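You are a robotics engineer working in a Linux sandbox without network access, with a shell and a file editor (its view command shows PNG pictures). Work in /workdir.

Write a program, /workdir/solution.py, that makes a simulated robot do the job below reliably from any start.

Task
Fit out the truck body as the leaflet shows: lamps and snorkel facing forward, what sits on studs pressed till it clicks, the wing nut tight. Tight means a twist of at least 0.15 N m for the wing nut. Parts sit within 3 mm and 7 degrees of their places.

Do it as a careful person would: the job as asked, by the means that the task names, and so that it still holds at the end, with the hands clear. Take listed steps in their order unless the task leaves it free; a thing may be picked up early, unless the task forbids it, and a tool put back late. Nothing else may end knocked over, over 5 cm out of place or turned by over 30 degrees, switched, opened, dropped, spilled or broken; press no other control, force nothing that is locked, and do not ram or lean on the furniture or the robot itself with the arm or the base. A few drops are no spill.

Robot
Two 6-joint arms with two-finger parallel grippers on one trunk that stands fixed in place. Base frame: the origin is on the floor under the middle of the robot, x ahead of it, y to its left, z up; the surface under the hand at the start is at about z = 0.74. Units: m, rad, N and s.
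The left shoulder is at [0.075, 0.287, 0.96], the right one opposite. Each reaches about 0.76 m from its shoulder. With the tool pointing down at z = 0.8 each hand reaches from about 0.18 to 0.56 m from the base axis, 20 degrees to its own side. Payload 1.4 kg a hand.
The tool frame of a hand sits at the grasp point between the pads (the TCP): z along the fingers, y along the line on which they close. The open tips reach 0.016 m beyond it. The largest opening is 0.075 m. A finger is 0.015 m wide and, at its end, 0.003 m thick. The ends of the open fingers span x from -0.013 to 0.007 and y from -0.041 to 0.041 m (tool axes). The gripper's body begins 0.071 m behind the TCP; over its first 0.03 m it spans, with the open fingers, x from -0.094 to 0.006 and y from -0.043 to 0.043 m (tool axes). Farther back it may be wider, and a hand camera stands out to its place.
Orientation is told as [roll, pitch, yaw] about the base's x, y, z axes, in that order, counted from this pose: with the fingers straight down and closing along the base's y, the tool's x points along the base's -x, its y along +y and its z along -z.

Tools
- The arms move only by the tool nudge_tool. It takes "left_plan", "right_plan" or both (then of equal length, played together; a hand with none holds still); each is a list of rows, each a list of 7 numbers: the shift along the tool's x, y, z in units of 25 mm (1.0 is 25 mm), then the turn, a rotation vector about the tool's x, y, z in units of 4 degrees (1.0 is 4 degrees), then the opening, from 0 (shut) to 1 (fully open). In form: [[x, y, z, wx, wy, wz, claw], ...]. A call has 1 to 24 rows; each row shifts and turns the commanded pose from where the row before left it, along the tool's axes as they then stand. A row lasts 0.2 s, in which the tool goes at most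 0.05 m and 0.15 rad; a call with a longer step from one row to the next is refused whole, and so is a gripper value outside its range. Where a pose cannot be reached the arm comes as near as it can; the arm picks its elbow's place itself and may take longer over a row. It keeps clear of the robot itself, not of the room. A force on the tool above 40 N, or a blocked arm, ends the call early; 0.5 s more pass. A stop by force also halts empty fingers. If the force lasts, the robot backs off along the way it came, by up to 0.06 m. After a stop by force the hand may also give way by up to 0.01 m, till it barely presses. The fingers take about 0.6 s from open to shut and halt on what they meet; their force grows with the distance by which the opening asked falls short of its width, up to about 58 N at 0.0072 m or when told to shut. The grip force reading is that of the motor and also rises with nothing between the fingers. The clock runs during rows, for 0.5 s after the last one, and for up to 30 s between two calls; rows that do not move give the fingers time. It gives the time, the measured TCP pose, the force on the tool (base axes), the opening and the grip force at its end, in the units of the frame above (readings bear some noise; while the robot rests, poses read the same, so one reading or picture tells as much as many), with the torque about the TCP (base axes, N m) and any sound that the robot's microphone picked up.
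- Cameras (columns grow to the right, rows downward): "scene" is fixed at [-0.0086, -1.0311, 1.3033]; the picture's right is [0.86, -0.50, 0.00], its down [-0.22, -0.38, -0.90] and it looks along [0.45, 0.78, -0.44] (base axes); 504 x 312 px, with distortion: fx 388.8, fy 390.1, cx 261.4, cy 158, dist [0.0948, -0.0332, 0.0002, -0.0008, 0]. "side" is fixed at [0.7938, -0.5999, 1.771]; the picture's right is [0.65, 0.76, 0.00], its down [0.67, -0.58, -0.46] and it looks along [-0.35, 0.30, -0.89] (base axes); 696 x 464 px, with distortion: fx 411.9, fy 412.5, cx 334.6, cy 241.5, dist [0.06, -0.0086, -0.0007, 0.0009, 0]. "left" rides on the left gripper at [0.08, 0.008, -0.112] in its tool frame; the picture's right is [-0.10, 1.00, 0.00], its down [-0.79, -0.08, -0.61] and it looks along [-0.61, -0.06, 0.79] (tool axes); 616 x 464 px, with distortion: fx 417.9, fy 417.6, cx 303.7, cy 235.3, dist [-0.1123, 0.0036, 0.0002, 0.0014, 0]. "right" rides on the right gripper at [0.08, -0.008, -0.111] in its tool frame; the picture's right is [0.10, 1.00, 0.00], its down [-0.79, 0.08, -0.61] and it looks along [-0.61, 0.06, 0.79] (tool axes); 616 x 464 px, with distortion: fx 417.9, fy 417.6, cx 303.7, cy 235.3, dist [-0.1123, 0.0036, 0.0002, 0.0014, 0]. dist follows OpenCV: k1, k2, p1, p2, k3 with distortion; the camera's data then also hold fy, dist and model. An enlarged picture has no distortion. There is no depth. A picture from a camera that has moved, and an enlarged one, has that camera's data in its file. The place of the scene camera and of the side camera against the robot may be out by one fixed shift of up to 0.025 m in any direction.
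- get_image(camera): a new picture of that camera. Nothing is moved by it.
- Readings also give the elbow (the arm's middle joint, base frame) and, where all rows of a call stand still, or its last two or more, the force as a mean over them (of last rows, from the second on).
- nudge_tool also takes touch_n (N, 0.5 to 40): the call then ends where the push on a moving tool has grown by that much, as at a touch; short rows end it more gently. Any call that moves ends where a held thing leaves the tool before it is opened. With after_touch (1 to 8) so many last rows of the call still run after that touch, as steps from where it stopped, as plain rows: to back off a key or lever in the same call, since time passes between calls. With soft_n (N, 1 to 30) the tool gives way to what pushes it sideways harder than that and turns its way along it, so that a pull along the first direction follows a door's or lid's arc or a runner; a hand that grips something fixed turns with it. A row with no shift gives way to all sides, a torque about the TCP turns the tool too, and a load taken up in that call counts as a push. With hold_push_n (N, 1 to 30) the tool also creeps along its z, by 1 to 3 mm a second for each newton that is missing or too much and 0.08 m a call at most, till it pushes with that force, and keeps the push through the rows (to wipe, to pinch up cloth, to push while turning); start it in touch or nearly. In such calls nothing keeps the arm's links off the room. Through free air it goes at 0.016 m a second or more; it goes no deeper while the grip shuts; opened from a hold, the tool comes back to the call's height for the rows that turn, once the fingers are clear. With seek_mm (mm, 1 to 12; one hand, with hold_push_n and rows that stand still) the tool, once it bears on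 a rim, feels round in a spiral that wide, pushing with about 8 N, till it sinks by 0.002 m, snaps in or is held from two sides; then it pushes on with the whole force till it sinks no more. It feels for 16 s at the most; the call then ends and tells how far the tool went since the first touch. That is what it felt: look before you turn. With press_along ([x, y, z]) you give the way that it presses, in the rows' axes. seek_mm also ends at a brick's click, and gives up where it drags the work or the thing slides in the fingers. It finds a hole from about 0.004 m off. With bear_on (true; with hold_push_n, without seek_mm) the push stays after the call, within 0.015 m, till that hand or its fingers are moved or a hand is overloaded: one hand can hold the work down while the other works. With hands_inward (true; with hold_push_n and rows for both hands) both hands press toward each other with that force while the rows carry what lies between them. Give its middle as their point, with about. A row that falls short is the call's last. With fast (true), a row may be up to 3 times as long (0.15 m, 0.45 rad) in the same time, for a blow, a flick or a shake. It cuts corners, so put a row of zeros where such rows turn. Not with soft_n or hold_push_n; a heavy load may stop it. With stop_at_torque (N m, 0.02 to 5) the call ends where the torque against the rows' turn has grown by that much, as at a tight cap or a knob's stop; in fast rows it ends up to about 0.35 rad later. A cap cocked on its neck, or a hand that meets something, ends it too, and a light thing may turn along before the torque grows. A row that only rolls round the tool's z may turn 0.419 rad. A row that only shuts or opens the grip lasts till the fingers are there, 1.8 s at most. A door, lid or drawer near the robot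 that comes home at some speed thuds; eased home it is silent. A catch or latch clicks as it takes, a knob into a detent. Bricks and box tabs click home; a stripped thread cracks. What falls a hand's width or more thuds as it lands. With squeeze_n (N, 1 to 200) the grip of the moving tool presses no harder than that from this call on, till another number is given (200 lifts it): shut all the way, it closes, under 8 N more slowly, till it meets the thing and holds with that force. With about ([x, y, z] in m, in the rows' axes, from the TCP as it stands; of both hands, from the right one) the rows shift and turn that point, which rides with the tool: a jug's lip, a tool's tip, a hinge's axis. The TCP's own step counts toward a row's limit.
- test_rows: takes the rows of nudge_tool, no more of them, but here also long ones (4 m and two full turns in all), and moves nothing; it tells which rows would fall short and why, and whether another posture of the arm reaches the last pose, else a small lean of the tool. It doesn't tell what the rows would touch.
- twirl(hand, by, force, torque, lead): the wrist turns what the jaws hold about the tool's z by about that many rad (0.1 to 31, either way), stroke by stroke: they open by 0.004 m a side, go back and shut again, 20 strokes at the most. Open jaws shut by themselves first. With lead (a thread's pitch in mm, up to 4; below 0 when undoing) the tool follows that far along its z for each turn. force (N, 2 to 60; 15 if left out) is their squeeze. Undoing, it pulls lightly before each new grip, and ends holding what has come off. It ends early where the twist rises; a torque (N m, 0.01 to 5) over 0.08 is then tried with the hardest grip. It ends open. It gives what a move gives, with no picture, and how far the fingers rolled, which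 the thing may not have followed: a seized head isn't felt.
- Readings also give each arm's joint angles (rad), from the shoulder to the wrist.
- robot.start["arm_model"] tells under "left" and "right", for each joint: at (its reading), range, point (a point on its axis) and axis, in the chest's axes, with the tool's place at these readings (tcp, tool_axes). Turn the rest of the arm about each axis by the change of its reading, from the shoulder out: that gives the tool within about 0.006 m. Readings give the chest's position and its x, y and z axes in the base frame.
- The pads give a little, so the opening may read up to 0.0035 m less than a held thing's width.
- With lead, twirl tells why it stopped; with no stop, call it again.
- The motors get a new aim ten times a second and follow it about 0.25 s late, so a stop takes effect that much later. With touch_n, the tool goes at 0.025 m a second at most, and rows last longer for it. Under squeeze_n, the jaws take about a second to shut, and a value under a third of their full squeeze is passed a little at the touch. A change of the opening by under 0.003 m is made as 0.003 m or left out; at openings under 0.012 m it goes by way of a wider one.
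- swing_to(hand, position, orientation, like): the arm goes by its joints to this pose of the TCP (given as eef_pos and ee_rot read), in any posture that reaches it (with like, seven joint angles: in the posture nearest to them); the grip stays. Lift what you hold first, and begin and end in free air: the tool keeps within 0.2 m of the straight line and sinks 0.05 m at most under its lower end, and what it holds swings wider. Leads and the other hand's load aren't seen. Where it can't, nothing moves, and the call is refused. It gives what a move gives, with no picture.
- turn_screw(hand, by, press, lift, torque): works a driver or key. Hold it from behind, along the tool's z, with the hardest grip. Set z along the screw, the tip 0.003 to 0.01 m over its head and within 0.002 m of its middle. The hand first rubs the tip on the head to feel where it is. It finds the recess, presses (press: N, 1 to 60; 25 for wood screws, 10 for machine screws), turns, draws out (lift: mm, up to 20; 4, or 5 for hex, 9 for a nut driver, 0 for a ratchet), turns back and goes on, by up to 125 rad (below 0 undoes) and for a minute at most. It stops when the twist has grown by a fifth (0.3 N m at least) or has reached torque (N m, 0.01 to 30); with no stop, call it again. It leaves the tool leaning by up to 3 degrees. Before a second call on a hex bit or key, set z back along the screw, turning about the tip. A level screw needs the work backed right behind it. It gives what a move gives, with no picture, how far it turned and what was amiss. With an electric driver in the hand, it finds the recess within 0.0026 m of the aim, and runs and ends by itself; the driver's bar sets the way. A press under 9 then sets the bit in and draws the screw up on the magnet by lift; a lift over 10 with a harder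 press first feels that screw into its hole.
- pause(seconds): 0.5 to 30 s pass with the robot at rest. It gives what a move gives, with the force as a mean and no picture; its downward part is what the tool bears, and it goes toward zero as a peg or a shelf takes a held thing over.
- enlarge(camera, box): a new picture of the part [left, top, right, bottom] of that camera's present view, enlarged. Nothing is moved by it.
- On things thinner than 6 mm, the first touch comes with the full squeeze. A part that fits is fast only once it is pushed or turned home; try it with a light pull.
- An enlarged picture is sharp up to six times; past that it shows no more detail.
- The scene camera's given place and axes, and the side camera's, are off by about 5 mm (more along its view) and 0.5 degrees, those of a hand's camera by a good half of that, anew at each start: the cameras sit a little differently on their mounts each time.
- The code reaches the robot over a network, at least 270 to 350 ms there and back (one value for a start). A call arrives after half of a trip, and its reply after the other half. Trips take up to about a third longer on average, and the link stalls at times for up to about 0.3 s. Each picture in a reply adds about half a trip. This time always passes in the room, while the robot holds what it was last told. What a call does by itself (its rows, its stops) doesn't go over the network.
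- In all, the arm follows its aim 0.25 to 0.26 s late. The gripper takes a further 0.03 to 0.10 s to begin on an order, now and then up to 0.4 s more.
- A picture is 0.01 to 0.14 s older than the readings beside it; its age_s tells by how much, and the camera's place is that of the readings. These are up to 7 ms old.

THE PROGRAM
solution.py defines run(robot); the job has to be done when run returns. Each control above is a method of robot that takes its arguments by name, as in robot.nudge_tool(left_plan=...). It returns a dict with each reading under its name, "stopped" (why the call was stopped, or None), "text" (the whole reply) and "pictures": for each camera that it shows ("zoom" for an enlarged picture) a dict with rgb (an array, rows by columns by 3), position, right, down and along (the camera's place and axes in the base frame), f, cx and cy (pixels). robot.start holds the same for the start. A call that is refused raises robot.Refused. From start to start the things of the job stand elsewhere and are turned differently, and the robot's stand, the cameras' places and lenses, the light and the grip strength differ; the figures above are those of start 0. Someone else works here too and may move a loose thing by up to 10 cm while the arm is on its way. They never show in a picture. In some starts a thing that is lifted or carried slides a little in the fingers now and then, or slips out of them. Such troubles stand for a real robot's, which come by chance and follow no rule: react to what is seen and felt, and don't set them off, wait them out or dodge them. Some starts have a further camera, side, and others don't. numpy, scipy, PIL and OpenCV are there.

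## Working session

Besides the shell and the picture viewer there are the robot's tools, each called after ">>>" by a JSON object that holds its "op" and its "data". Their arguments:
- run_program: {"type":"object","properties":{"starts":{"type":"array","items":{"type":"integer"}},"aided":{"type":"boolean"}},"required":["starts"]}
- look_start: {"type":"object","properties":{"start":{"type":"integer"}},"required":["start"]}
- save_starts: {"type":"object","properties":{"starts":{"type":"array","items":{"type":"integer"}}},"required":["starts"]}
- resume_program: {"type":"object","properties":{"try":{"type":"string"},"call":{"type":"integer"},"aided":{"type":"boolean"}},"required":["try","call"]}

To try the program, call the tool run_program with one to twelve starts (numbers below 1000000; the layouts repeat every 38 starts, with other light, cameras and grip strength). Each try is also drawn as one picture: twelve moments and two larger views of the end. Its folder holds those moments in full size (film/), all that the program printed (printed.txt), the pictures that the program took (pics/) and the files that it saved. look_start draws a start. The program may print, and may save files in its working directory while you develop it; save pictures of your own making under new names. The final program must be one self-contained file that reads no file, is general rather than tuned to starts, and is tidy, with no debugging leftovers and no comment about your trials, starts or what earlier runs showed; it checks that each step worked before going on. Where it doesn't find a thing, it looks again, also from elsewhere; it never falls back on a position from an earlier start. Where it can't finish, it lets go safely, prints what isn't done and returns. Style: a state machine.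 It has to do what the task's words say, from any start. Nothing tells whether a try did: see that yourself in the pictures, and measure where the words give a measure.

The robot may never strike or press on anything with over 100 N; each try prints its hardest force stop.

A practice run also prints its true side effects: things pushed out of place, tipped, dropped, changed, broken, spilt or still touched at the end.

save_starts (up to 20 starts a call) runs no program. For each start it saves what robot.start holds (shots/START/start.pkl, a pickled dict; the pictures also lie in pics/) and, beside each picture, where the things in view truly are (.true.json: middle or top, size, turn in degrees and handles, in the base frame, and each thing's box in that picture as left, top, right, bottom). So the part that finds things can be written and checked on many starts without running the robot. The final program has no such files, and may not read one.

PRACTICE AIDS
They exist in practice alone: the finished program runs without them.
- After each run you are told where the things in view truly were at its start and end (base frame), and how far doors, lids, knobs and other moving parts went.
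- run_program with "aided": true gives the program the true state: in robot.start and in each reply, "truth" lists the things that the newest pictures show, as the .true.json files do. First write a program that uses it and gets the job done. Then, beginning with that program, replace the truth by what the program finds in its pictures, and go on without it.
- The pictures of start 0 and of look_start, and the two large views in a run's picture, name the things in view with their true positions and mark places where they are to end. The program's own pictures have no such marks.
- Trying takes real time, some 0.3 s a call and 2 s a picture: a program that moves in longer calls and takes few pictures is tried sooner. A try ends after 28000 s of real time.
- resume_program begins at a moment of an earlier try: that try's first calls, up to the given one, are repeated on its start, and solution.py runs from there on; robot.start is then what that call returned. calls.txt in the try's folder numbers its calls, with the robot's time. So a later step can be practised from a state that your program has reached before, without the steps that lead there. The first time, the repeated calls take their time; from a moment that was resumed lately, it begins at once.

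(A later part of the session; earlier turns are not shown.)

View /workdir/tmp/a.png

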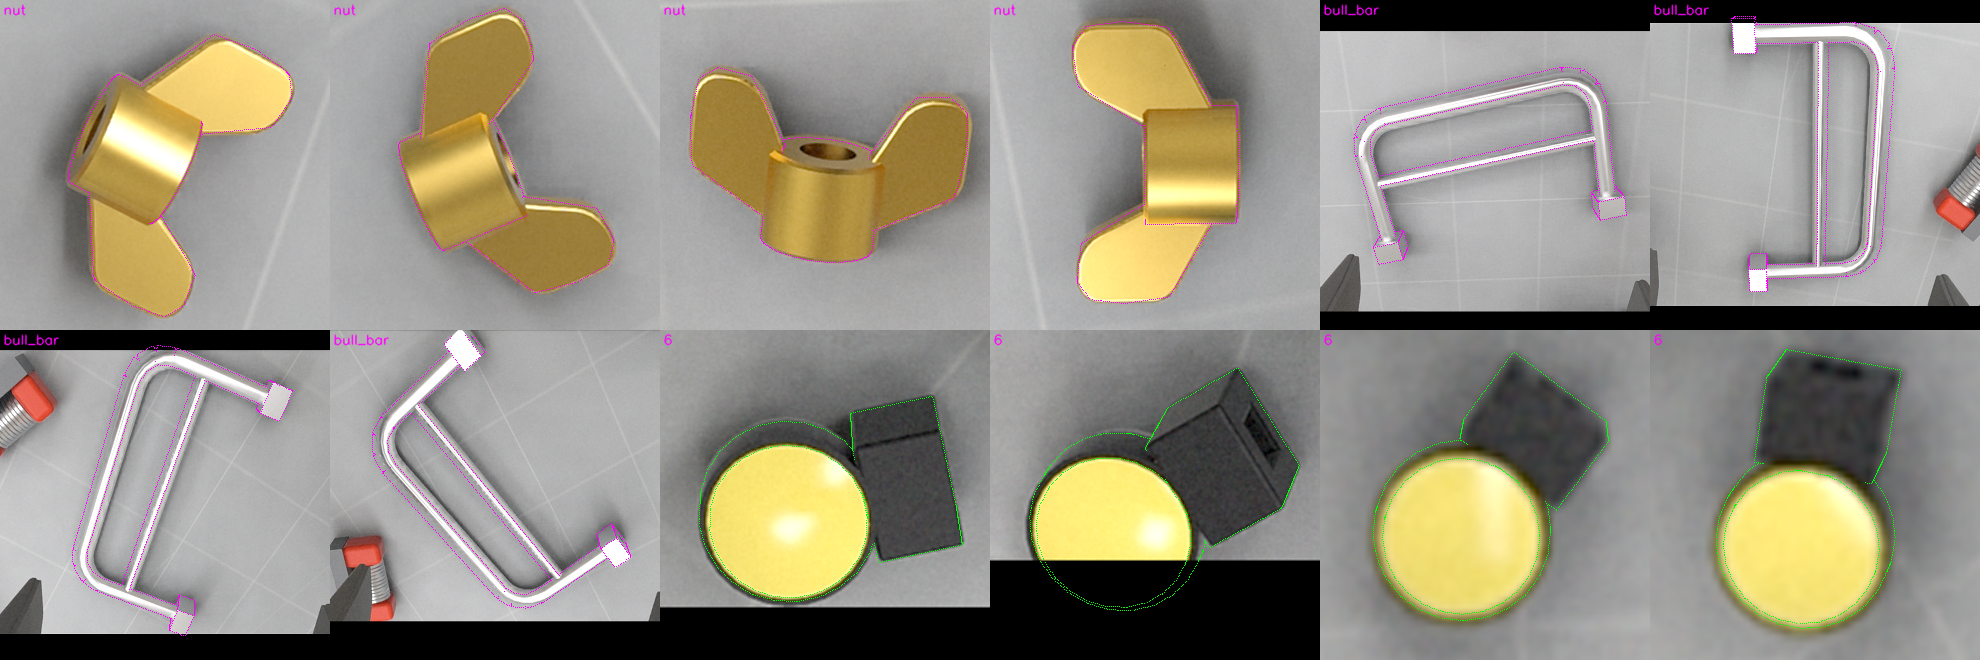

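```bash
cd /workdir; wc -l src/*.py dev/*.py; cat src/a_geometry.py; cat src/b_shapes.py
```

```text
  180 src/a_geometry.py
  192 src/b_shapes.py
  350 src/c_vision.py
  131 dev/ba.py
   11 dev/data.py
   32 dev/errfit.py
   19 dev/exp1.py
   30 dev/exp2.py
   32 dev/fixedcal.py
   60 dev/init0.py
   40 dev/k0.py
   14 dev/lib.py
    9 dev/mk_fingers.py
    7 dev/run_ba.py
    5 dev/show.py
   50 dev/survey.py
   19 dev/survey2.py
   24 dev/survey3.py
   30 dev/survey4.py
   15 dev/t1.py
   15 dev/t2.py
   25 dev/t3.py
   19 dev/tri.py
   21 dev/util.py
 1330 total
"""Fits out a model truck body as its leaflet shows, with two arms that are guided by their hand cameras."""
import itertools

import cv2
import numpy as np
from scipy.spatial import ConvexHull
from scipy.spatial.transform import Rotation

MM = 1e-3
DEG = np.pi / 180
TABLE_Z = 0.74
X, Y, Z = np.eye(3)
inv = np.linalg.inv
norm = np.linalg.norm


# ---------------------------------------------------------------- poses

def rot_x(a):
    c, s = np.cos(a), np.sin(a)
    return np.array([[1, 0, 0], [0, c, -s], [0, s, c]])


def rot_y(a):
    c, s = np.cos(a), np.sin(a)
    return np.array([[c, 0, s], [0, 1, 0], [-s, 0, c]])


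def rot_z(a):
    c, s = np.cos(a), np.sin(a)
    return np.array([[c, -s, 0], [s, c, 0], [0, 0, 1]])


def rot_of(vector):
    return cv2.Rodrigues(np.array(vector, float))[0]


def vector_of(rotation):
    return Rotation.from_matrix(rotation).as_rotvec()


def pose(rotation=np.eye(3), position=(0, 0, 0)):
    matrix = np.eye(4)
    matrix[:3, :3], matrix[:3, 3] = rotation, position
    return matrix


def shift(offset):
    return pose(position=offset)


def pose_of(step):
    """The pose of a six-vector: a shift and a rotation vector."""
    return pose(rot_of(step[3:]), step[:3])


def step_of(matrix):
    return np.r_[matrix[:3, 3], vector_of(matrix[:3, :3])]


def carry(matrix, points):
    return np.asarray(points) @ matrix[:3, :3].T + matrix[:3, 3]


def unit(vector):
    return vector / (norm(vector, axis=-1, keepdims=True) + 1e-12)


def skew(v):
    return np.array([[0, -v[2], v[1]], [v[2], 0, -v[0]], [-v[1], v[0], 0]])


def adjoint(matrix):
    """Takes a small step in the axes of a pose to the same step in the axes of its parent."""
    rotation = matrix[:3, :3]
    return np.block([[rotation, skew(matrix[:3, 3]) @ rotation], [np.zeros((3, 3)), rotation]])


def gap(a, b):
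    """Distance and angle between two poses."""
    step = step_of(inv(a) @ b)
    return norm(step[:3]), norm(step[3:])


# ---------------------------------------------------------------- convex solids (corner points in mm)

def box(xs, ys, zs):
    return np.array(list(itertools.product(xs, ys, zs)), float)


def rounded(corners, radius):
    """A body with eight corners whose edges are rounded off."""
    outward = np.sign(corners - corners.mean(0))
    arcs = unit(box((0, 1), (0, 1), (0, 1))[1:])
    return (corners[:, None] + radius * outward[:, None] * (arcs - 1)).reshape(-1, 3)


def prism(outline, axis, ends):
    return np.array([np.insert(np.array(point, float), axis, end) for point in outline for end in ends])


def lathe(profile, axis=2, at=(0, 0, 0), sides=24):
    """A body of revolution from (radius, height) pairs."""
    angles = (np.arange(sides) + 0.5) * 2 * np.pi / sides
    grow = 2 / (1 + np.cos(np.pi / sides))
    rings = [prism(grow * radius * np.c_[np.cos(angles), np.sin(angles)], axis, (height,)) for radius, height in profile]
    return np.vstack(rings) + at


def disc(radius, ends, axis=2, at=(0, 0, 0), sides=24):
    return lathe([(radius, end) for end in ends], axis, at, sides)


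def rod(start, end, radius):
    start, end = np.array(start, float), np.array(end, float)
    along = unit(end - start)
    across = unit(np.cross(along, (0.8, 0.59, 0.1)))
    return disc(radius, (0, norm(end - start)), sides=10) @ np.array([across, np.cross(along, across), along]) + start


def hoop(half, top, foot, bend, radius, axis, at):
    """The rods of an upright hoop that spans the given axis."""
    side = [(half, foot)] + [(half - bend + bend * np.cos(a), top - bend + bend * np.sin(a))
                             for a in np.linspace(0, np.pi / 2, 4)]
    path = [np.eye(3)[axis] * u + Z * v + at for u, v in side + [(-u, v) for u, v in side[::-1]]]
    return [rod(a, b, radius) for a, b in zip(path, path[1:])]


class Hull:
    """A convex solid: its planes and its edges."""

    def __init__(self, corners):
        self.corners = corners * MM
        hull = ConvexHull(self.corners)
        self.planes = np.unique(hull.equations.round(7), axis=0)
        self.middle = (self.corners.min(0) + self.corners.max(0)) / 2
        self.radius = norm(self.corners - self.middle, axis=1).max()
        normals = hull.equations[:, :3]
        edges = [(*np.delete(hull.simplices[face], k), face, other)
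                 for face, others in enumerate(hull.neighbors) for k, other in enumerate(others)
                 if other > face and normals[face] @ normals[other] < 0.9999]
        edges = np.array(edges)
        self.ends, self.sides = edges[:, :2], normals[edges[:, 2:]]


class Shape:
    """A thing's look: convex pieces, each (corners, paint, edges). Edges is 'all', 'outline' or 'none'."""

    def __init__(self, pieces):
        self.hulls = [Hull(piece[0]) for piece in pieces]
        self.paints = [piece[1] for piece in pieces]
        self.middles = np.array([hull.middle for hull in self.hulls])
        self.radii = np.array([hull.radius for hull in self.hulls])
        self.corners = np.vstack([hull.corners for hull in self.hulls])
        self.middle = (self.corners.min(0) + self.corners.max(0)) / 2
        self.radius = norm(self.corners - self.middle, axis=1).max()
        first = np.cumsum([0] + [len(hull.corners) for hull in self.hulls])
        shown = [k for k, piece in enumerate(pieces) if piece[2] != 'none'] or [0]
        self.ends = np.vstack([self.hulls[k].ends + first[k] for k in shown])
        self.sides = np.vstack([self.hulls[k].sides for k in shown])
        self.piece = np.concatenate([np.full(len(self.hulls[k].ends), k) for k in shown])
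        creased = np.array([piece[2] == 'all' for piece in pieces])[self.piece]
        self.crease = creased & ((self.sides[:, 0] * self.sides[:, 1]).sum(1) < 0.75)

    def cast(self, eye, rays):
        """For unit rays from one point: distance, piece and face normal of the first hit."""
        depth, piece, normal = np.full(len(rays), np.inf), np.full(len(rays), -1), np.zeros((len(rays), 3))
        offsets = self.middles - eye
        along = offsets @ rays.T
        near = ((offsets ** 2).sum(1)[:, None] - along ** 2 < self.radii[:, None] ** 2) & (along > -self.radii[:, None])
        for k in np.flatnonzero(near.any(1)):
            which, planes = np.flatnonzero(near[k]), self.hulls[k].planes
            slope = rays[which] @ planes[:, :3].T + 1e-12
            reach = -(planes[:, :3] @ eye + planes[:, 3]) / slope
            entries = np.where(slope < 0, reach, -np.inf)
            face = entries.argmax(1)
            entry = entries[np.arange(len(which)), face]
            hit = (entry > 0) & (entry < np.where(slope > 0, reach, np.inf).min(1)) & (entry < depth[which])
            depth[which[hit]], piece[which[hit]], normal[which[hit]] = entry[hit], k, planes[face[hit], :3]
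        return depth, piece, normal


# ---------------------------------------------------------------- the things (mm; x forward, z up, origin under the middle)

SIDES = (1, -1)


def stud(x, y, z, square=False):
    half, shank, top, tip = 2.1, 4.3, 5.8, 1.5
    if square:
        corners = np.vstack([box((-half, half), (-half, half), (0, shank)), box((-tip, tip), (-tip, tip), (top,))])
    else:
        corners = lathe([(half, 0), (half, shank), (tip, top)], sides=12)
    return corners + (x, y, z), 'steel', 'outline'


def pane(corners, thickness, paint='glass'):
    return np.vstack([corners, np.array(corners) - thickness]), paint, 'outline'


def truck_cab():
    back, front, half, belt = -83.2, 74.2, 94.8, 86.6
    roof_back, roof_front, roof_half, roof = -78.4, 41.8, 80.5, 148.6
    cab = np.vstack([box((back, front), (-half, half), (belt - 5,)), box((roof_back, roof_front), (-roof_half, roof_half), (roof,))])
    pieces = [(rounded(cab, 3.3), 'tan', 'outline')]
    for low, high, inward in (((72.8, 82.6, 91.7), (45.8, 72.4, 140.7), X), ((-82.5, 66.6, 105.0), (-80.0, 59.8, 138.7), -X)):
        pieces.append(pane([np.multiply(corner, (1, side, 1)) for corner in (low, high) for side in SIDES], inward))
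    low_y, low_z, high_y, high_z = 91.4, 95.2, 82.3, 138.6
    for (a, b), (c, d) in (((-74.2, -21.6), (-69.9, -22.1)), ((-14.0, 62.7), (-13.9, 36.8))):
        for side in SIDES:
            pieces.append(pane(np.vstack([box((a, b), (side * low_y,), (low_z,)), box((c, d), (side * high_y,), (high_z,))]), side * Y))
    for x, y in ((23.1, 48.0), (-61.2, 58.0)):
        pieces += [stud(x, side * y, roof) for side in SIDES]
    return pieces


def truck_front():
    half, nose, hood, bumper = 94.9, 204.8, 85.9, 35.3
    pieces = [(rounded(box((-82, nose), (-half, half), (58, hood)), 1.0), 'tan', 'outline'),
              (rounded(box((192, nose), (-half, half), (14.5, 80)), 5), 'tan', 'outline'),
              (box((-94, 82), (-half, half), (4, 70)), 'tan', 'none'),
              (box((-215, 195), (-62, 62), (0, 58)), 'black', 'none'),
              (rounded(box((200, 241.6), (-89.7, 89.5), (21.2, bumper)), 2.2), 'bumper', 'outline'),
              (box((nose - 1, 206.8), (-49.7, 49.5), (53.8, 78.8)), 'grille', 'outline'),
              stud(95.7, -79.8, hood, True)]
    stud_x = 226.1
    for side in SIDES:
        pieces += [(disc(10.4, (nose - 1, 207.7), 0, (0, side * 67.9, 68.2)), 'steel', 'outline'),
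                   stud(stud_x, side * 62.0, bumper), stud(stud_x, side * 14.0, bumper)]
        pieces += [(box((x - 6.7, x + 6.7), (side * 94, side * 96.7), (72.6, 75.2)), 'black', 'outline') for x in (-65.0, -2.9)]
        for x in (138.0, -152.0):
            arch = [(x + way * u, side * 94.5, v) for way in SIDES for u, v in ((56.4, 10), (39.2, 51.0), (33.5, 56.6))]
            pieces += [(rod(arch[a], arch[b], 2.4), 'black', 'outline') for a, b in ((0, 1), (2, 5), (3, 4))]
            pieces += [(prism([(x + way * 58, 10), (x + way * 40, 58), (x + way * 68, 58), (x + way * 68, 10)], 1,
                              (side * 90, side * half)), 'tan', 'none') for way in SIDES]
    return pieces


def truck_bed():
    half, tail, front, floor, top, wall = 94.9, -231.9, -84.2, 62.7, 87.1, 4.9
    pieces = [(box((tail + 2, front), (2 - half, half - 2), (floor - 4, floor)), 'slate', 'none'),
              (rounded(box((tail, tail + wall), (-half, half), (12.7, top)), 2.1), 'tan', 'outline'),
              (box((front - 2.0, front + 2), (-half + 2, half - 2), (58, top - 2)), 'tan', 'none'),
              (rounded(box((-244.1, -225), (-87.9, 87.9), (17.5, 33.0)), 3.9), 'bumper', 'outline')]
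    for side in SIDES:
        pieces += [(rounded(box((tail, front), (side * (half - wall), side * half), (58, top)), 1.7), 'tan', 'outline'),
                   (box((-232.7, tail + 1), (side * 76.2, side * 90.1), (56.9, 78.2)), 'red', 'outline'),
                   stud(-113.0, -49.9 + side * 14.0, floor)]
    post = (-157.0, 38.3, 0)
    pieces += [(disc(2.8, (floor, 92), at=post, sides=12), 'iron', 'outline'), (disc(2.5, (92, 104.6), at=post, sides=12), 'steel', 'outline')]
    x, y, deep, wide, rim, pitch, thick = -198.0, -52.1, 8.7, 17.8, 76.5, 11.0, 2.6
    far = pitch + deep + thick
    pieces += [(box((x + a, x + b), (y - wide - thick, y + wide + thick), (floor, rim)), 'black', 'all')
               for a, b in ((-far, thick - far), (deep - pitch, pitch - deep), (far - thick, far))]
    pieces += [(box((x - far, x + far), (y + side * wide, y + side * (wide + thick)), (floor, rim)), 'black', 'all') for side in SIDES]
    return pieces + [(disc(10.5, (floor, 76.6), at=(-158.0, -52.0, 0)), 'black', 'all')]


def truck():
    return truck_cab() + truck_front() + truck_bed()


def slab(length, width, low, high):
    return box((-length / 2, length / 2), (-width / 2, width / 2), (low, high))


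def rack():
    deck, middle = 11.4, -10.1
    pieces = [(slab(136.0, 155.7, 0, deck), 'black', 'outline')]
    for side in SIDES:
        pieces += [(corners, 'black', 'outline') for corners in hoop(50.8, 27.9, deck, 8.6, 2.7, 0, (-12.0, side * 77.1, 0))]
        pieces += [stud(60.3, side * y, deck, True) for y in (19.1, 57.3)]
        pieces += [stud(middle + way * 29.0, side * 47.2, deck) for way in SIDES] + [stud(-10.1 + side * 16.0, 0, deck)]
    return pieces


def lamp():
    middle, rim = (0, 0, 18.6), 10.0
    return [(slab(13.7, 13.4, 0, 9.7), 'black', 'outline'),
            (lathe([(5.0, -7), (8.4, -3), (rim, 1.1), (rim, 5.1)], 0, middle), 'black', 'outline'),
            (disc(8.8, (6, 7.0), 0, middle), 'yellow', 'outline')]


def board():
    top = 7.6
    return [(slab(99.6, 27.7, 0, top), 'orange', 'all')] + \
           [(disc(2.9, (top - -0.1, top + 1 / 20), at=(side * 29.0, 0, 0), sides=12), 'hole', 'outline') for side in SIDES]


def pallet():
    return [(slab(64, 80, 0, 4), 'wood', 'outline')] + [(slab(7, 80, 4, 12) + (side * 16, 0, 0), 'wood', 'outline') for side in SIDES]


def latches(spacing, reach, low, high):
    return [(slab(6, 1, low, high) + (way * spacing, side * (reach - 1 / 2), 0), 'steel', 'outline') for way in SIDES for side in SIDES]


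def case():
    return [(rounded(slab(56.5, 34.5, 0, 28.0), 1.1), 'green', 'outline')] + latches(14.0, 18.1, 15.2, 23.9)


def snorkel():
    back, front, low, top, half = -5.7, 9.3, 56.8, 70.2, 5.2
    head = prism([(back, low), (front, low), (front, top), (-1.0, top), (back, 65.3)], 1, (-half, half))
    return [(slab(19.4, 17.3, 0, 10.5), 'black', 'outline'), (disc(5.7, (9, 58), sides=16), 'black', 'outline'),
            (head, 'black', 'outline'), (box((7, front + 4 / 5), (-5, 5), (58, 69)), 'grille', 'none')]


def winch():
    plate, inner, outer = 8.2, 10.9, 22.9
    return [(slab(21.6, 46.0, 0, plate), 'grey', 'all'), (disc(8.9, (-inner, inner), 1, (0, 0, 17.0)), 'steel', 'outline')] + \
           [(rounded(slab(20.0, outer - inner, plate - 1, 26.9) + (0, side * (inner + outer) / 2, 0), 3.0), 'red', 'outline')
            for side in SIDES]


def bull_bar():
    half, rung = 62.0, 42.0
    return [(corners, 'steel', 'outline') for corners in hoop(half, 72.8, 9, 16.1, 4, 1, (0, 0, 0))] + \
           [(rod((0, -half, rung), (0, half, rung), 5 / 2), 'steel', 'outline')] + \
           [(slab(22.2, 14.0, 0, 10.0) + (0, side * half, 0), 'steel', 'all') for side in SIDES]


def can(paint):
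    body = np.vstack([slab(15.4, 33.5, 0, 37.1), slab(14.5, 25.7, 30, 40.1)])
    return [(body, paint, 'outline'), (disc(3.9, (41.5, 44.7), sides=16), 'black', 'outline'), (slab(2, 26, 40, 45), paint, 'none')]


def cooler():
    seam = 27.9
    return [(rounded(slab(34.2, 49.9, 0, seam + 1), 0.2), 'teal', 'outline'), (rounded(slab(34.8, 50.8, seam, 36.3), 2.2), 'white', 'outline')]


def extinguisher():
    radius = 6.8
    return [(lathe([(radius, 0), (radius, 33.5), (5.9, 36.2), (2.1, 39.5)]), 'red', 'outline'),
            (disc(radius + 1 / 10, (16.2, 26.9)), 'white', 'outline'), (disc(2, (39, 44), sides=8), 'steel', 'none'),
            (disc(4.1, (44.0, 45.9), sides=16), 'black', 'outline')]


def tyre():
    top, tread, shoulder, bevel = 34.6, 46.7, 41.8, 1.7
    return [(lathe([(shoulder, 0), (tread, bevel), (tread, top - bevel), (shoulder, top)], sides=36), 'black', 'outline'),
            (disc(25.3, (top - 1, top + 1 / 10), sides=36), 'white', 'outline'),
            (disc(3.2, (top, top + 1 / 5), sides=16), 'hub', 'none')]


def wing_nut():
    wing = [(5, 1.9), (15.3, 7.8), (16.0, 13.0), (15.5, 17.1), (13.4, 18.6), (9.5, 18.1), (5, 10.9)]
    thick = 1.3
    return [(disc(6.6, (0, 10.5)), 'brass', 'outline')] + \
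           [(prism([(side * u, v) for u, v in wing], 0, (-thick, thick)), 'brass', 'outline') for side in SIDES]


def leaflet():
    return [(prism([(0, 0), (2, 0), (151, 259), (149, 260)], 1, (-212, 212)), 'white', 'outline'),
            (prism([(6, 0), (180, 0), (130, 215)], 1, (-190, 190)), 'white', 'none')]


def finger():
    """The finger on the tool's +y side, when shut."""
    base, knee, tip, front = -59.9, -8.1, 16.1, 5.6
    back_knee, back_tip = -25.0, -6.1
    ribs = [((front, 2.8, tip - 1), (back_tip, 2.2, tip)), ((front, 6.4, knee), (back_knee, 5.0, knee)),
            ((front, 15.9, -32.2), (-38.8, 8.0, -30.6)), ((front, 26.6, base), (-64.0, 17.3, base))]
    pieces = [(np.array([(x, y * outer, z) for x, y, z in lower + upper for outer in (0, 1)]), 'finger', 'outline')
              for lower, upper in zip(ribs, ribs[1:])]
    return pieces + [(box((-94, front), (0, 21), (-71.0, base)), 'finger', 'none')]


def palm():
    return [(box((-80, -8), (-48, 48), (-92, -78)), 'finger', 'none'), (box((-80, 5), (-45, 45), (-80, -68)), 'finger', 'none'),
            (disc(29, (-200, -90), at=(-44, 0, 0), sides=12), 'finger', 'none')]
```

```bash
cd /workdir; cat src/c_vision.py
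```

```text
# ---------------------------------------------------------------- seeing

# paint: its colour when the table is mid grey, and how widely its lightness and its hue vary
PAINTS = {
    'table': ((140, 140, 140), 0.30, 0.030), 'tan': ((195, 165, 104), 0.40, 0.045), 'black': ((24, 24, 24), 0.42, 0.050),
    'glass': ((34, 40, 42), 0.50, 0.060), 'slate': ((58, 58, 60), 0.40, 0.035), 'bumper': ((76, 76, 78), 0.35, 0.035),
    'grey': ((85, 85, 85), 0.40, 0.035), 'steel': ((160, 160, 158), 0.60, 0.080), 'iron': ((60, 60, 60), 0.70, 0.060),
    'grille': ((45, 45, 45), 0.80, 0.060), 'white': ((205, 203, 195), 0.25, 0.035), 'hub': ((90, 90, 88), 0.90, 0.040),
    'yellow': ((220, 195, 70), 0.25, 0.100), 'orange': ((205, 100, 40), 0.40, 0.090), 'hole': ((60, 35, 18), 0.60, 0.200),
    'green': ((78, 92, 48), 0.45, 0.060), 'red': ((160, 36, 26), 0.50, 0.130), 'blue': ((24, 55, 135), 0.50, 0.110),
    'teal': ((36, 100, 92), 0.50, 0.110), 'brass': ((150, 112, 34), 0.55, 0.100), 'wood': ((135, 105, 62), 0.45, 0.060),
    'finger': ((42, 42, 41), 0.50, 0.040),
}
PAINT_INDEX = {name: k for k, name in enumerate(PAINTS)}


def tone(rgb):
    """Log lightness and two hue coordinates."""
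    total = rgb[..., 0] + rgb[..., 1] + rgb[..., 2] + 45
    return np.stack([np.log(total), (rgb[..., 0] - rgb[..., 1]) / total, (rgb[..., 1] - rgb[..., 2]) / total], -1)


PAINT_TONES = tone(np.array([paint[0] for paint in PAINTS.values()], np.float32))
PAINT_SPREADS = np.array([(light, hue, hue) for _, light, hue in PAINTS.values()], np.float32)


def likeness(tones, paint):
    """How well tones go with a paint, 0 to 1."""
    miss = (tones - PAINT_TONES[paint]) / PAINT_SPREADS[paint]
    return (1 + (miss[..., 0] ** 2 + miss[..., 1] ** 2 + miss[..., 2] ** 2) / 6) ** -3


def camera_pose(picture):
    u, _, v = np.linalg.svd(np.c_[picture['right'], picture['down'], picture['along']])
    return pose(u @ v, picture['position'])


class View:
    """A picture without distortion or colour cast."""

    def __init__(self, picture, gain=None):
        self.focus = np.array([picture['f'], picture.get('fy', picture['f'])], float)
        self.centre = np.array([picture['cx'], picture['cy']], float) - 0.5
        rgb = np.asarray(picture['rgb'], np.float32)
        self.size = np.array(rgb.shape[1::-1])
        if 'dist' in picture:
            matrix = np.array([[self.focus[0], 0, self.centre[0]], [0, self.focus[1], self.centre[1]], [0, 0, 1]])
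            maps = cv2.initUndistortRectifyMap(matrix, np.array(picture['dist'], float), None, matrix, tuple(self.size), cv2.CV_32FC1)
            rgb = cv2.remap(rgb, *maps, cv2.INTER_CUBIC, borderMode=cv2.BORDER_REPLICATE).clip(0, 255)
        self.gain = self.balance(rgb) if gain is None else gain
        self.rgb = rgb * self.gain.astype(np.float32)
        self.soft = cv2.GaussianBlur(self.rgb, (0, 0), 0.7)
        self.tones, self.likes = tone(self.soft), {}

    @staticmethod
    def balance(rgb):
        pixels = rgb[::4, ::4].reshape(-1, 3)
        tones = tone(pixels)
        grey = (np.abs(tones[:, 1:]).max(1) < 0.05) & (pixels[:, 1] > 85) & (pixels[:, 1] < 215)
        return 140 / np.median(pixels[grey], axis=0) if grey.mean() > 0.03 else np.ones(3)

    def pixels(self, points):
        return points[..., :2] / np.maximum(points[..., 2:], 1e-3) * self.focus + self.centre

    def rays(self, pixels):
        flat = (pixels - self.centre) / self.focus
        return unit(np.concatenate([flat, np.ones_like(flat[..., :1])], -1))

    def holds(self, pixels, border=3):
        return ((pixels >= border) & (pixels <= self.size - 1 - border)).all(-1)

    def like(self, paint):
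        if paint not in self.likes:
            self.likes[paint] = likeness(self.tones, paint)
        return self.likes[paint]

    def colours(self, pixels):
        grid = pixels.reshape(len(pixels), -1, 2).astype(np.float32)
        return cv2.remap(self.soft, grid, None, cv2.INTER_LINEAR, borderMode=cv2.BORDER_REPLICATE).reshape(*pixels.shape[:-1], 3)


def cast(scene, rays):
    """First hits of camera rays in a list of (shape, pose in the camera): distance, which shape, piece, paint, normal."""
    count = len(rays)
    depth, which, piece = np.full(count, np.inf), np.full(count, -1), np.full(count, -1)
    paint, normal = np.zeros(count, int), np.zeros((count, 3))
    for k, (shape, place) in enumerate(scene):
        middle = carry(place, shape.middle)
        along = rays @ middle
        near = np.flatnonzero((middle @ middle - along ** 2 < shape.radius ** 2) & (along > -shape.radius))
        if len(near):
            far, part, face = shape.cast(-place[:3, 3] @ place[:3, :3], rays[near] @ place[:3, :3])
            hit = far < depth[near]
            near = near[hit]
            depth[near], which[near], piece[near], normal[near] = far[hit], k, part[hit], face[hit] @ place[:3, :3].T
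            paint[near] = np.array([PAINT_INDEX[name] for name in shape.paints])[part[hit]]
    return depth, which, piece, paint, normal


def pixel_slopes(view, place, points, normals):
    seen = carry(place, points)
    scaled = normals * view.focus / seen[:, 2:]
    push = np.c_[scaled, -(scaled * seen[:, :2]).sum(1) / seen[:, 2]] @ place[:3, :3]
    return np.c_[push, np.cross(points, push)]


class Outline:
    """Points along the edges of one shape of a scene that the camera should see, with the paints to both sides."""

    def __init__(self, view, scene, index, most=400):
        shape, place = scene[index]
        eye = -place[:3, 3] @ place[:3, :3]
        ends = shape.corners[shape.ends]
        facing = (shape.sides * (eye - ends[:, :1])).sum(2) > 0
        edges = np.flatnonzero((facing[:, 0] != facing[:, 1]) | (facing.all(1) & shape.crease))
        seen = carry(place, ends[edges])
        lengths = norm(seen[:, 1] - seen[:, 0], axis=1) * view.focus[0] / np.maximum(seen[..., 2].mean(1), 0.05)
        total = np.r_[0, np.cumsum(lengths)]
        spots = np.arange(1, total[-1], max(2.0, total[-1] / 20000))
        row = np.searchsorted(total, spots) - 1
        share = (spots - total[row]) / lengths[row]
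        points = seen[row, 0] + share[:, None] * (seen[row, 1] - seen[row, 0])
        keep = np.flatnonzero((points[:, 2] > 0.02) & view.holds(view.pixels(points), 5))
        self.spacing = 2.0 * max(1, len(keep) // (2 * most))
        keep = keep[::int(self.spacing / 2)]
        row, share, points = row[keep], share[keep], points[keep]
        edge, pixels = edges[row], view.pixels(points)
        along = view.pixels(points + 1e-4 * unit(seen[row, 1] - seen[row, 0])) - pixels
        normals = unit(np.c_[along[:, 1], -along[:, 0]])
        outward = view.pixels(points + 1e-4 * shape.sides[edge].sum(1) @ place[:3, :3].T) - pixels
        normals *= np.where((normals * outward).sum(1) < 0, -1, 1)[:, None]
        rays = view.rays(np.vstack([pixels - 0.3 * normals, pixels + 1.5 * normals]))
        depth, which, piece, paint, face = (np.reshape(value, (2, len(keep)) + value.shape[1:]) for value in cast(scene, rays))
        distance = norm(points, axis=1)
        own = (which[0] == index) & (piece[0] == shape.piece[edge]) & (depth[0] > distance - 0.012)
        flush = (paint[0] == paint[1]) & ((face[0] * face[1]).sum(1) > 0.9) & (np.abs(depth[1] - distance) < 0.003)
        hidden = (depth[1] < distance - 0.004) & ((which[1] != index) | (paint[1] != paint[0]) & (depth[1] < distance - 0.012))
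        keep = np.flatnonzero(own & ~flush & ~hidden)
        self.edge, self.share, self.pixels, self.normals = edge[keep], share[keep], pixels[keep], normals[keep]
        self.points = carry(inv(place), points[keep])
        self.inner, self.outer = paint[0, keep], paint[1, keep]
        self.piece, self.open = shape.piece[self.edge], which[1, keep] < 0
        spread = np.hypot(PAINT_SPREADS[self.inner], PAINT_SPREADS[self.outer])
        self.contrast = np.clip(norm((PAINT_TONES[self.inner] - PAINT_TONES[self.outer]) / spread, axis=1) / 1.5, 0.25, 1)

    def __len__(self):
        return len(self.edge)

    def slopes(self, view, place):
        """Pixels along the normals, and their change with a small step of the shape in its own axes."""
        moved = ((view.pixels(carry(place, self.points)) - self.pixels) * self.normals).sum(1)
        return moved, pixel_slopes(view, place, self.points, self.normals)

    def evidence(self, near, inside, outside, which=slice(None)):
        """How much the colours right at a spot and a little to both sides speak for each point's edge."""
        inner, outer = self.inner[which, None], self.outer[which, None]
        jump = norm(near[1] - near[0], axis=-1) / (12 + 0.035 * (near[0] + near[1]).sum(-1))
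        inside, outside = tone(inside), tone(outside)
        right = (likeness(inside, inner) + 0.02) * (likeness(outside, outer) + 0.12)
        wrong = (likeness(outside, inner) + 0.02) * (likeness(inside, outer) + 0.12)
        return jump ** 2 / (jump ** 2 + 0.12) * np.sqrt(right) * np.minimum(1, 2 * right / (right + wrong)), jump

    def candidates(self, view, reach, count=3):
        """The likeliest edges along each normal: their offsets in pixels and their weights."""
        steps = np.arange(-reach - 3, reach + 4)
        spots = self.pixels[:, None] + steps[:, None] * self.normals[:, None]
        along = np.c_[-self.normals[:, 1], self.normals[:, 0]][:, None]
        colours = (view.colours(spots) + view.colours(spots + along) + view.colours(spots - along)) / 3
        width = len(steps)
        score, _ = self.evidence((colours[:, 2:-4], colours[:, 4:-2]), colours[:, 1:-5], colours[:, 5:-1])
        rise = norm(colours[:, 2:] - colours[:, :-2], axis=-1)
        before, at, after = (rise[:, k:width - 6 + k] for k in (1, 2, 3))
        score = score * (at >= before) * (at > after) * view.holds(spots[:, 3:-3])
        best = np.argsort(-score, axis=1)[:, :count]
        exact = steps[3:-3] + 0.5 * (after - before) / np.maximum(2 * at - before - after, 1e-3)
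        return np.take_along_axis(exact.clip(-reach - 1, reach + 1), best, 1), np.take_along_axis(score, best, 1)

    def contrasts(self, view, places, width, most=120):
        """For many poses at once: how far the paints lie on their proper sides of the outline, -1 to 1."""
        picked = np.flatnonzero(self.inner != self.outer)
        picked = picked[::max(1, len(picked) // most)]
        points = np.einsum('nij,mj->mni', places[:, :3, :3], self.points[picked]) + places[:, :3, 3]
        pixels = view.pixels(points).astype(np.float32)
        total = np.zeros(len(places))
        for inner, outer in set(zip(self.inner[picked], self.outer[picked])):
            rows = np.flatnonzero((self.inner[picked] == inner) & (self.outer[picked] == outer))
            for side in SIDES:
                spots = pixels[rows] - (side * width * self.normals[picked[rows], None]).astype(np.float32)
                own, other = (cv2.remap(view.like(paint), spots, None, cv2.INTER_NEAREST, borderMode=cv2.BORDER_REPLICATE)
                              for paint in (inner, outer))
                total += side * self.contrast[picked[rows]] @ (own / (own + other + 0.05))
        return total / max(self.contrast[picked].sum(), 1)


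def poses_of(steps):
    matrices = np.tile(np.eye(4), (len(steps), 1, 1))
    matrices[:, :3, :3], matrices[:, :3, 3] = Rotation.from_rotvec(steps[:, 3:]).as_matrix(), steps[:, :3]
    return matrices


def root(covariance):
    values, vectors = np.linalg.eigh(covariance)
    return vectors * np.sqrt(values.clip(0))


def search(view, scene, index, spread, widest=8.0):
    """The pose within a given spread (a covariance in the shape's axes) at which its paints show best, and its score."""
    shape, place = scene[index]
    outline = Outline(view, scene, index, 150)
    if len(outline) < 8:
        return place, 0.0
    slopes = outline.slopes(view, place)[1]
    pull, stiffness, basis = slopes.T @ slopes / len(outline), inv(spread), root(spread)
    ranges = np.sqrt(np.linalg.eigvalsh(basis.T @ pull @ basis).clip(0))
    width = np.clip(min(ranges.max(), 0.15 * shape.radius * view.focus[0] / max(carry(place, shape.middle)[2], 0.1)), 2.0, widest)
    random = np.random.default_rng(0)
    steps = 1.3 * random.normal(size=(int(np.clip(6 * np.maximum(1, 3 * ranges / width).prod(), 100, 8000)), 6)) @ basis.T
    steps[0] = 0
    while True:
        scores = outline.contrasts(view, place @ poses_of(steps), width)
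        order = np.argsort(0.003 * (steps @ stiffness * steps).sum(1) - scores)[:12]
        if width < 1.8:
            return place @ pose_of(steps[order[0]]), scores[order[0]]
        jitter = random.normal(size=(12, 20, 6)) @ root(inv(stiffness + 4 * pull / width ** 2)).T
        jitter[:, 0] = 0
        steps, width = (steps[order, None] + jitter).reshape(-1, 6), width * 0.8


class Match:
    """The pose of one shape of a scene that fits the edges in a view, starting from a guess."""

    def __init__(self, view, scene, index, spread, guess=None, reaches=(7, 4, 3)):
        shape, expected = scene[index]
        self.place = expected if guess is None else guess
        self.quality, self.length, self.information, self.pull = 0.0, 0.0, np.zeros((6, 6)), np.zeros(6)
        stiffness, scene = inv(spread), list(scene)
        scale = view.focus[0] / max(carry(self.place, shape.middle)[2], 0.1)
        noise = np.hypot(0.4, 0.15 * MM * scale)
        for reach in reaches:
            scene[index] = (shape, self.place)
            self.outline = outline = Outline(view, scene, index)
            if len(outline) < 8:
                self.quality = 0.0
                return
            reach = int(reach * max(1, noise / 0.7))
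            offsets, weights = outline.candidates(view, reach)
            shared = max(1.0, 4 * MM * scale / outline.spacing)
            for sigma in np.geomspace(max(reach / 2.5, 1.5 * noise), 1.5 * noise, 5):
                moved, slopes = outline.slopes(view, self.place)
                misses = offsets - moved[:, None]
                likes = weights * np.exp(-0.5 * (misses / sigma) ** 2)
                shares = likes / (likes.sum(1, keepdims=True) + 0.08)
                self.trust = shares.sum(1) * outline.contrast / (noise ** 2 * shared)
                self.misses = (shares * misses).sum(1) / (shares.sum(1) + 1e-9)
                self.information = slopes.T * self.trust @ slopes
                self.pull = slopes.T @ (self.trust * self.misses)
                back = step_of(inv(self.place) @ expected)
                step = np.linalg.solve(self.information + stiffness, self.pull + stiffness @ back)
                self.place = self.place @ pose_of(step)
                self.pull, self.misses = self.pull - self.information @ step, self.misses - slopes @ step
            self.quality = shares.sum(1) @ outline.contrast / outline.contrast.sum()
            self.length = outline.contrast.sum() * outline.spacing / scale
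            self.surprise = back @ stiffness @ back


PITCH = 0.05


def ridges(view):
    """Points on the faint bright lines that are printed on the table, and the directions across them."""
    light = cv2.GaussianBlur(view.tones[..., 0], (0, 0), 1.0)
    dx, dy, dxx, dxy, dyy = (cv2.Sobel(light, cv2.CV_32F, a, b) / scale for a, b, scale in ((1, 0, 8), (0, 1, 8), (2, 0, 4), (1, 1, 4), (0, 2, 4)))
    plain = (np.abs(view.tones[..., 1:]).max(-1) < 0.045) & (np.abs(light - PAINT_TONES[0, 0]) < 0.5) & (np.hypot(dx, dy) < 0.03)
    plain = cv2.erode(plain.astype(np.uint8), np.ones((7, 7), np.uint8), borderValue=0) > 0
    if plain.sum() < 2000:
        return np.zeros((0, 2)), np.zeros((0, 2))
    split = np.hypot((dxx - dyy) / 2, dxy)
    bend = split - (dxx + dyy) / 2
    rows, columns = np.nonzero(plain & (bend > 6 * np.median(np.abs(dxx[plain]))) & (split > 0.35 * bend))
    angle = 0.5 * np.arctan2(-2 * dxy[rows, columns], (dyy - dxx)[rows, columns])
    across = np.c_[np.cos(angle), np.sin(angle)]
    offsets = across * ((across[:, 0] * dx[rows, columns] + across[:, 1] * dy[rows, columns]) / bend[rows, columns])[:, None]
    keep = np.flatnonzero(np.abs(offsets).max(1) < 0.55)
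    keep = keep[::max(1, len(keep) // 1200)]
    return (np.c_[columns, rows] + offsets)[keep], across[keep]


def on_plane(place, rays):
    """Where camera rays meet the ground plane of a pose (or of each of many), in the axes of that pose."""
    turned, eye = rays @ place[..., :3, :3], -place[..., None, :3, 3] @ place[..., :3, :3]
    return eye - turned * eye[..., 2:] / np.minimum(turned[..., 2:], -0.02)


class GridMatch:
    """The pose of the table's printed grid in a view."""

    def __init__(self, view, expected, spread, hidden_by=()):
        self.place, self.quality, self.length = expected, 0.0, 0.0
        pixels, across = ridges(view)
        rays = view.rays(pixels)
        keep = (norm(carry(expected, on_plane(expected, rays)), axis=1) < 0.75) & (cast(hidden_by, rays)[1] < 0)
        pixels, across, rays = pixels[keep], across[keep], rays[keep]
        if len(pixels) < 60:
            return
        ways = unit(on_plane(expected, view.rays(pixels + across[:, ::-1] * (1, -1))) - on_plane(expected, rays))
        if spread[5, 5] > 0.1:
            self.place = expected = expected @ pose(rot_z(np.angle(((ways[:, 0] + 1j * ways[:, 1]) ** 4).sum()) / 4))
            ways = unit(on_plane(expected, view.rays(pixels + across[:, ::-1] * (1, -1))) - on_plane(expected, rays))
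        axes = (np.abs(ways[:, 0]) > np.abs(ways[:, 1])).astype(int)
        straight = np.abs(ways).max(1) > 0.94
        pixels, rays, axes = pixels[straight], rays[straight], axes[straight]
        if len(pixels) < 60:
            return
        self.place = self.lock(rays, axes, spread)
        stiffness, rows = inv(spread), np.arange(len(rays))
        for sigma in (4, 3, 2, 1.5, 1, 0.7, 0.7, 0.7):
            points = on_plane(self.place, rays)
            points[rows, axes] = np.round(points[rows, axes] / PITCH) * PITCH
            seen = carry(self.place, points)
            along = view.pixels(seen + 1e-4 * self.place[:3, :3].T[1 - axes]) - view.pixels(seen)
            normals = unit(along[:, ::-1] * (1, -1))
            misses = ((pixels - view.pixels(seen)) * normals).sum(1)
            slopes = pixel_slopes(view, self.place, points, normals)
            shares = np.exp(-0.5 * (misses / sigma) ** 2)
            trust = shares / (0.4 ** 2 * max(6, shares.sum() / 60))
            self.information, self.pull = slopes.T * trust @ slopes, slopes.T @ (trust * misses)
            back = step_of(inv(self.place) @ expected)
            step = np.linalg.solve(self.information + stiffness, self.pull + stiffness @ back)
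            self.place, self.pull = self.place @ pose_of(step), self.pull - self.information @ step
        self.quality, self.length, self.surprise = shares.mean(), shares.sum(), back @ stiffness @ back

    def lock(self, rays, axes, spread):
        """Tries poses till the points fall in step with the lines; of the equal shifts it takes the likeliest."""
        some = np.arange(0, len(rays), max(1, len(rays) // 200))
        eye = shift(inv(self.place)[:3, 3] * (1, 1, 0))
        local = adjoint(inv(eye)) @ spread @ adjoint(inv(eye)).T
        scales = np.minimum(np.sqrt(np.diag(local)), (0, 0, 0.02, 0.05, 0.05, 0.05))
        random, best = np.random.default_rng(0), np.zeros(6)
        for count, share in ((500, 1.2), (150, 0.5), (100, 0.2)):
            steps = best + np.vstack([np.zeros(6), share * scales * random.normal(size=(count, 6))])
            places = self.place @ eye @ poses_of(steps) @ inv(eye)
            waves = np.exp(2j * np.pi / PITCH * on_plane(places, rays[some])[:, np.arange(len(some)), axes[some]])
            sums = np.stack([waves[:, axes[some] == axis].sum(1) for axis in (0, 1)], 1)
            k = np.abs(sums).sum(1).argmax()
            best = steps[k]
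        options = [places[k] @ shift((*(np.angle(sums[k]) / (2 * np.pi) + cells) * PITCH, 0)) for cells in itertools.product((-1, 0, 1), repeat=2)]
        steps = np.array([step_of(inv(self.place) @ option) for option in options])
        return options[(np.linalg.solve(spread, steps.T).T * steps).sum(1).argmin()]
```

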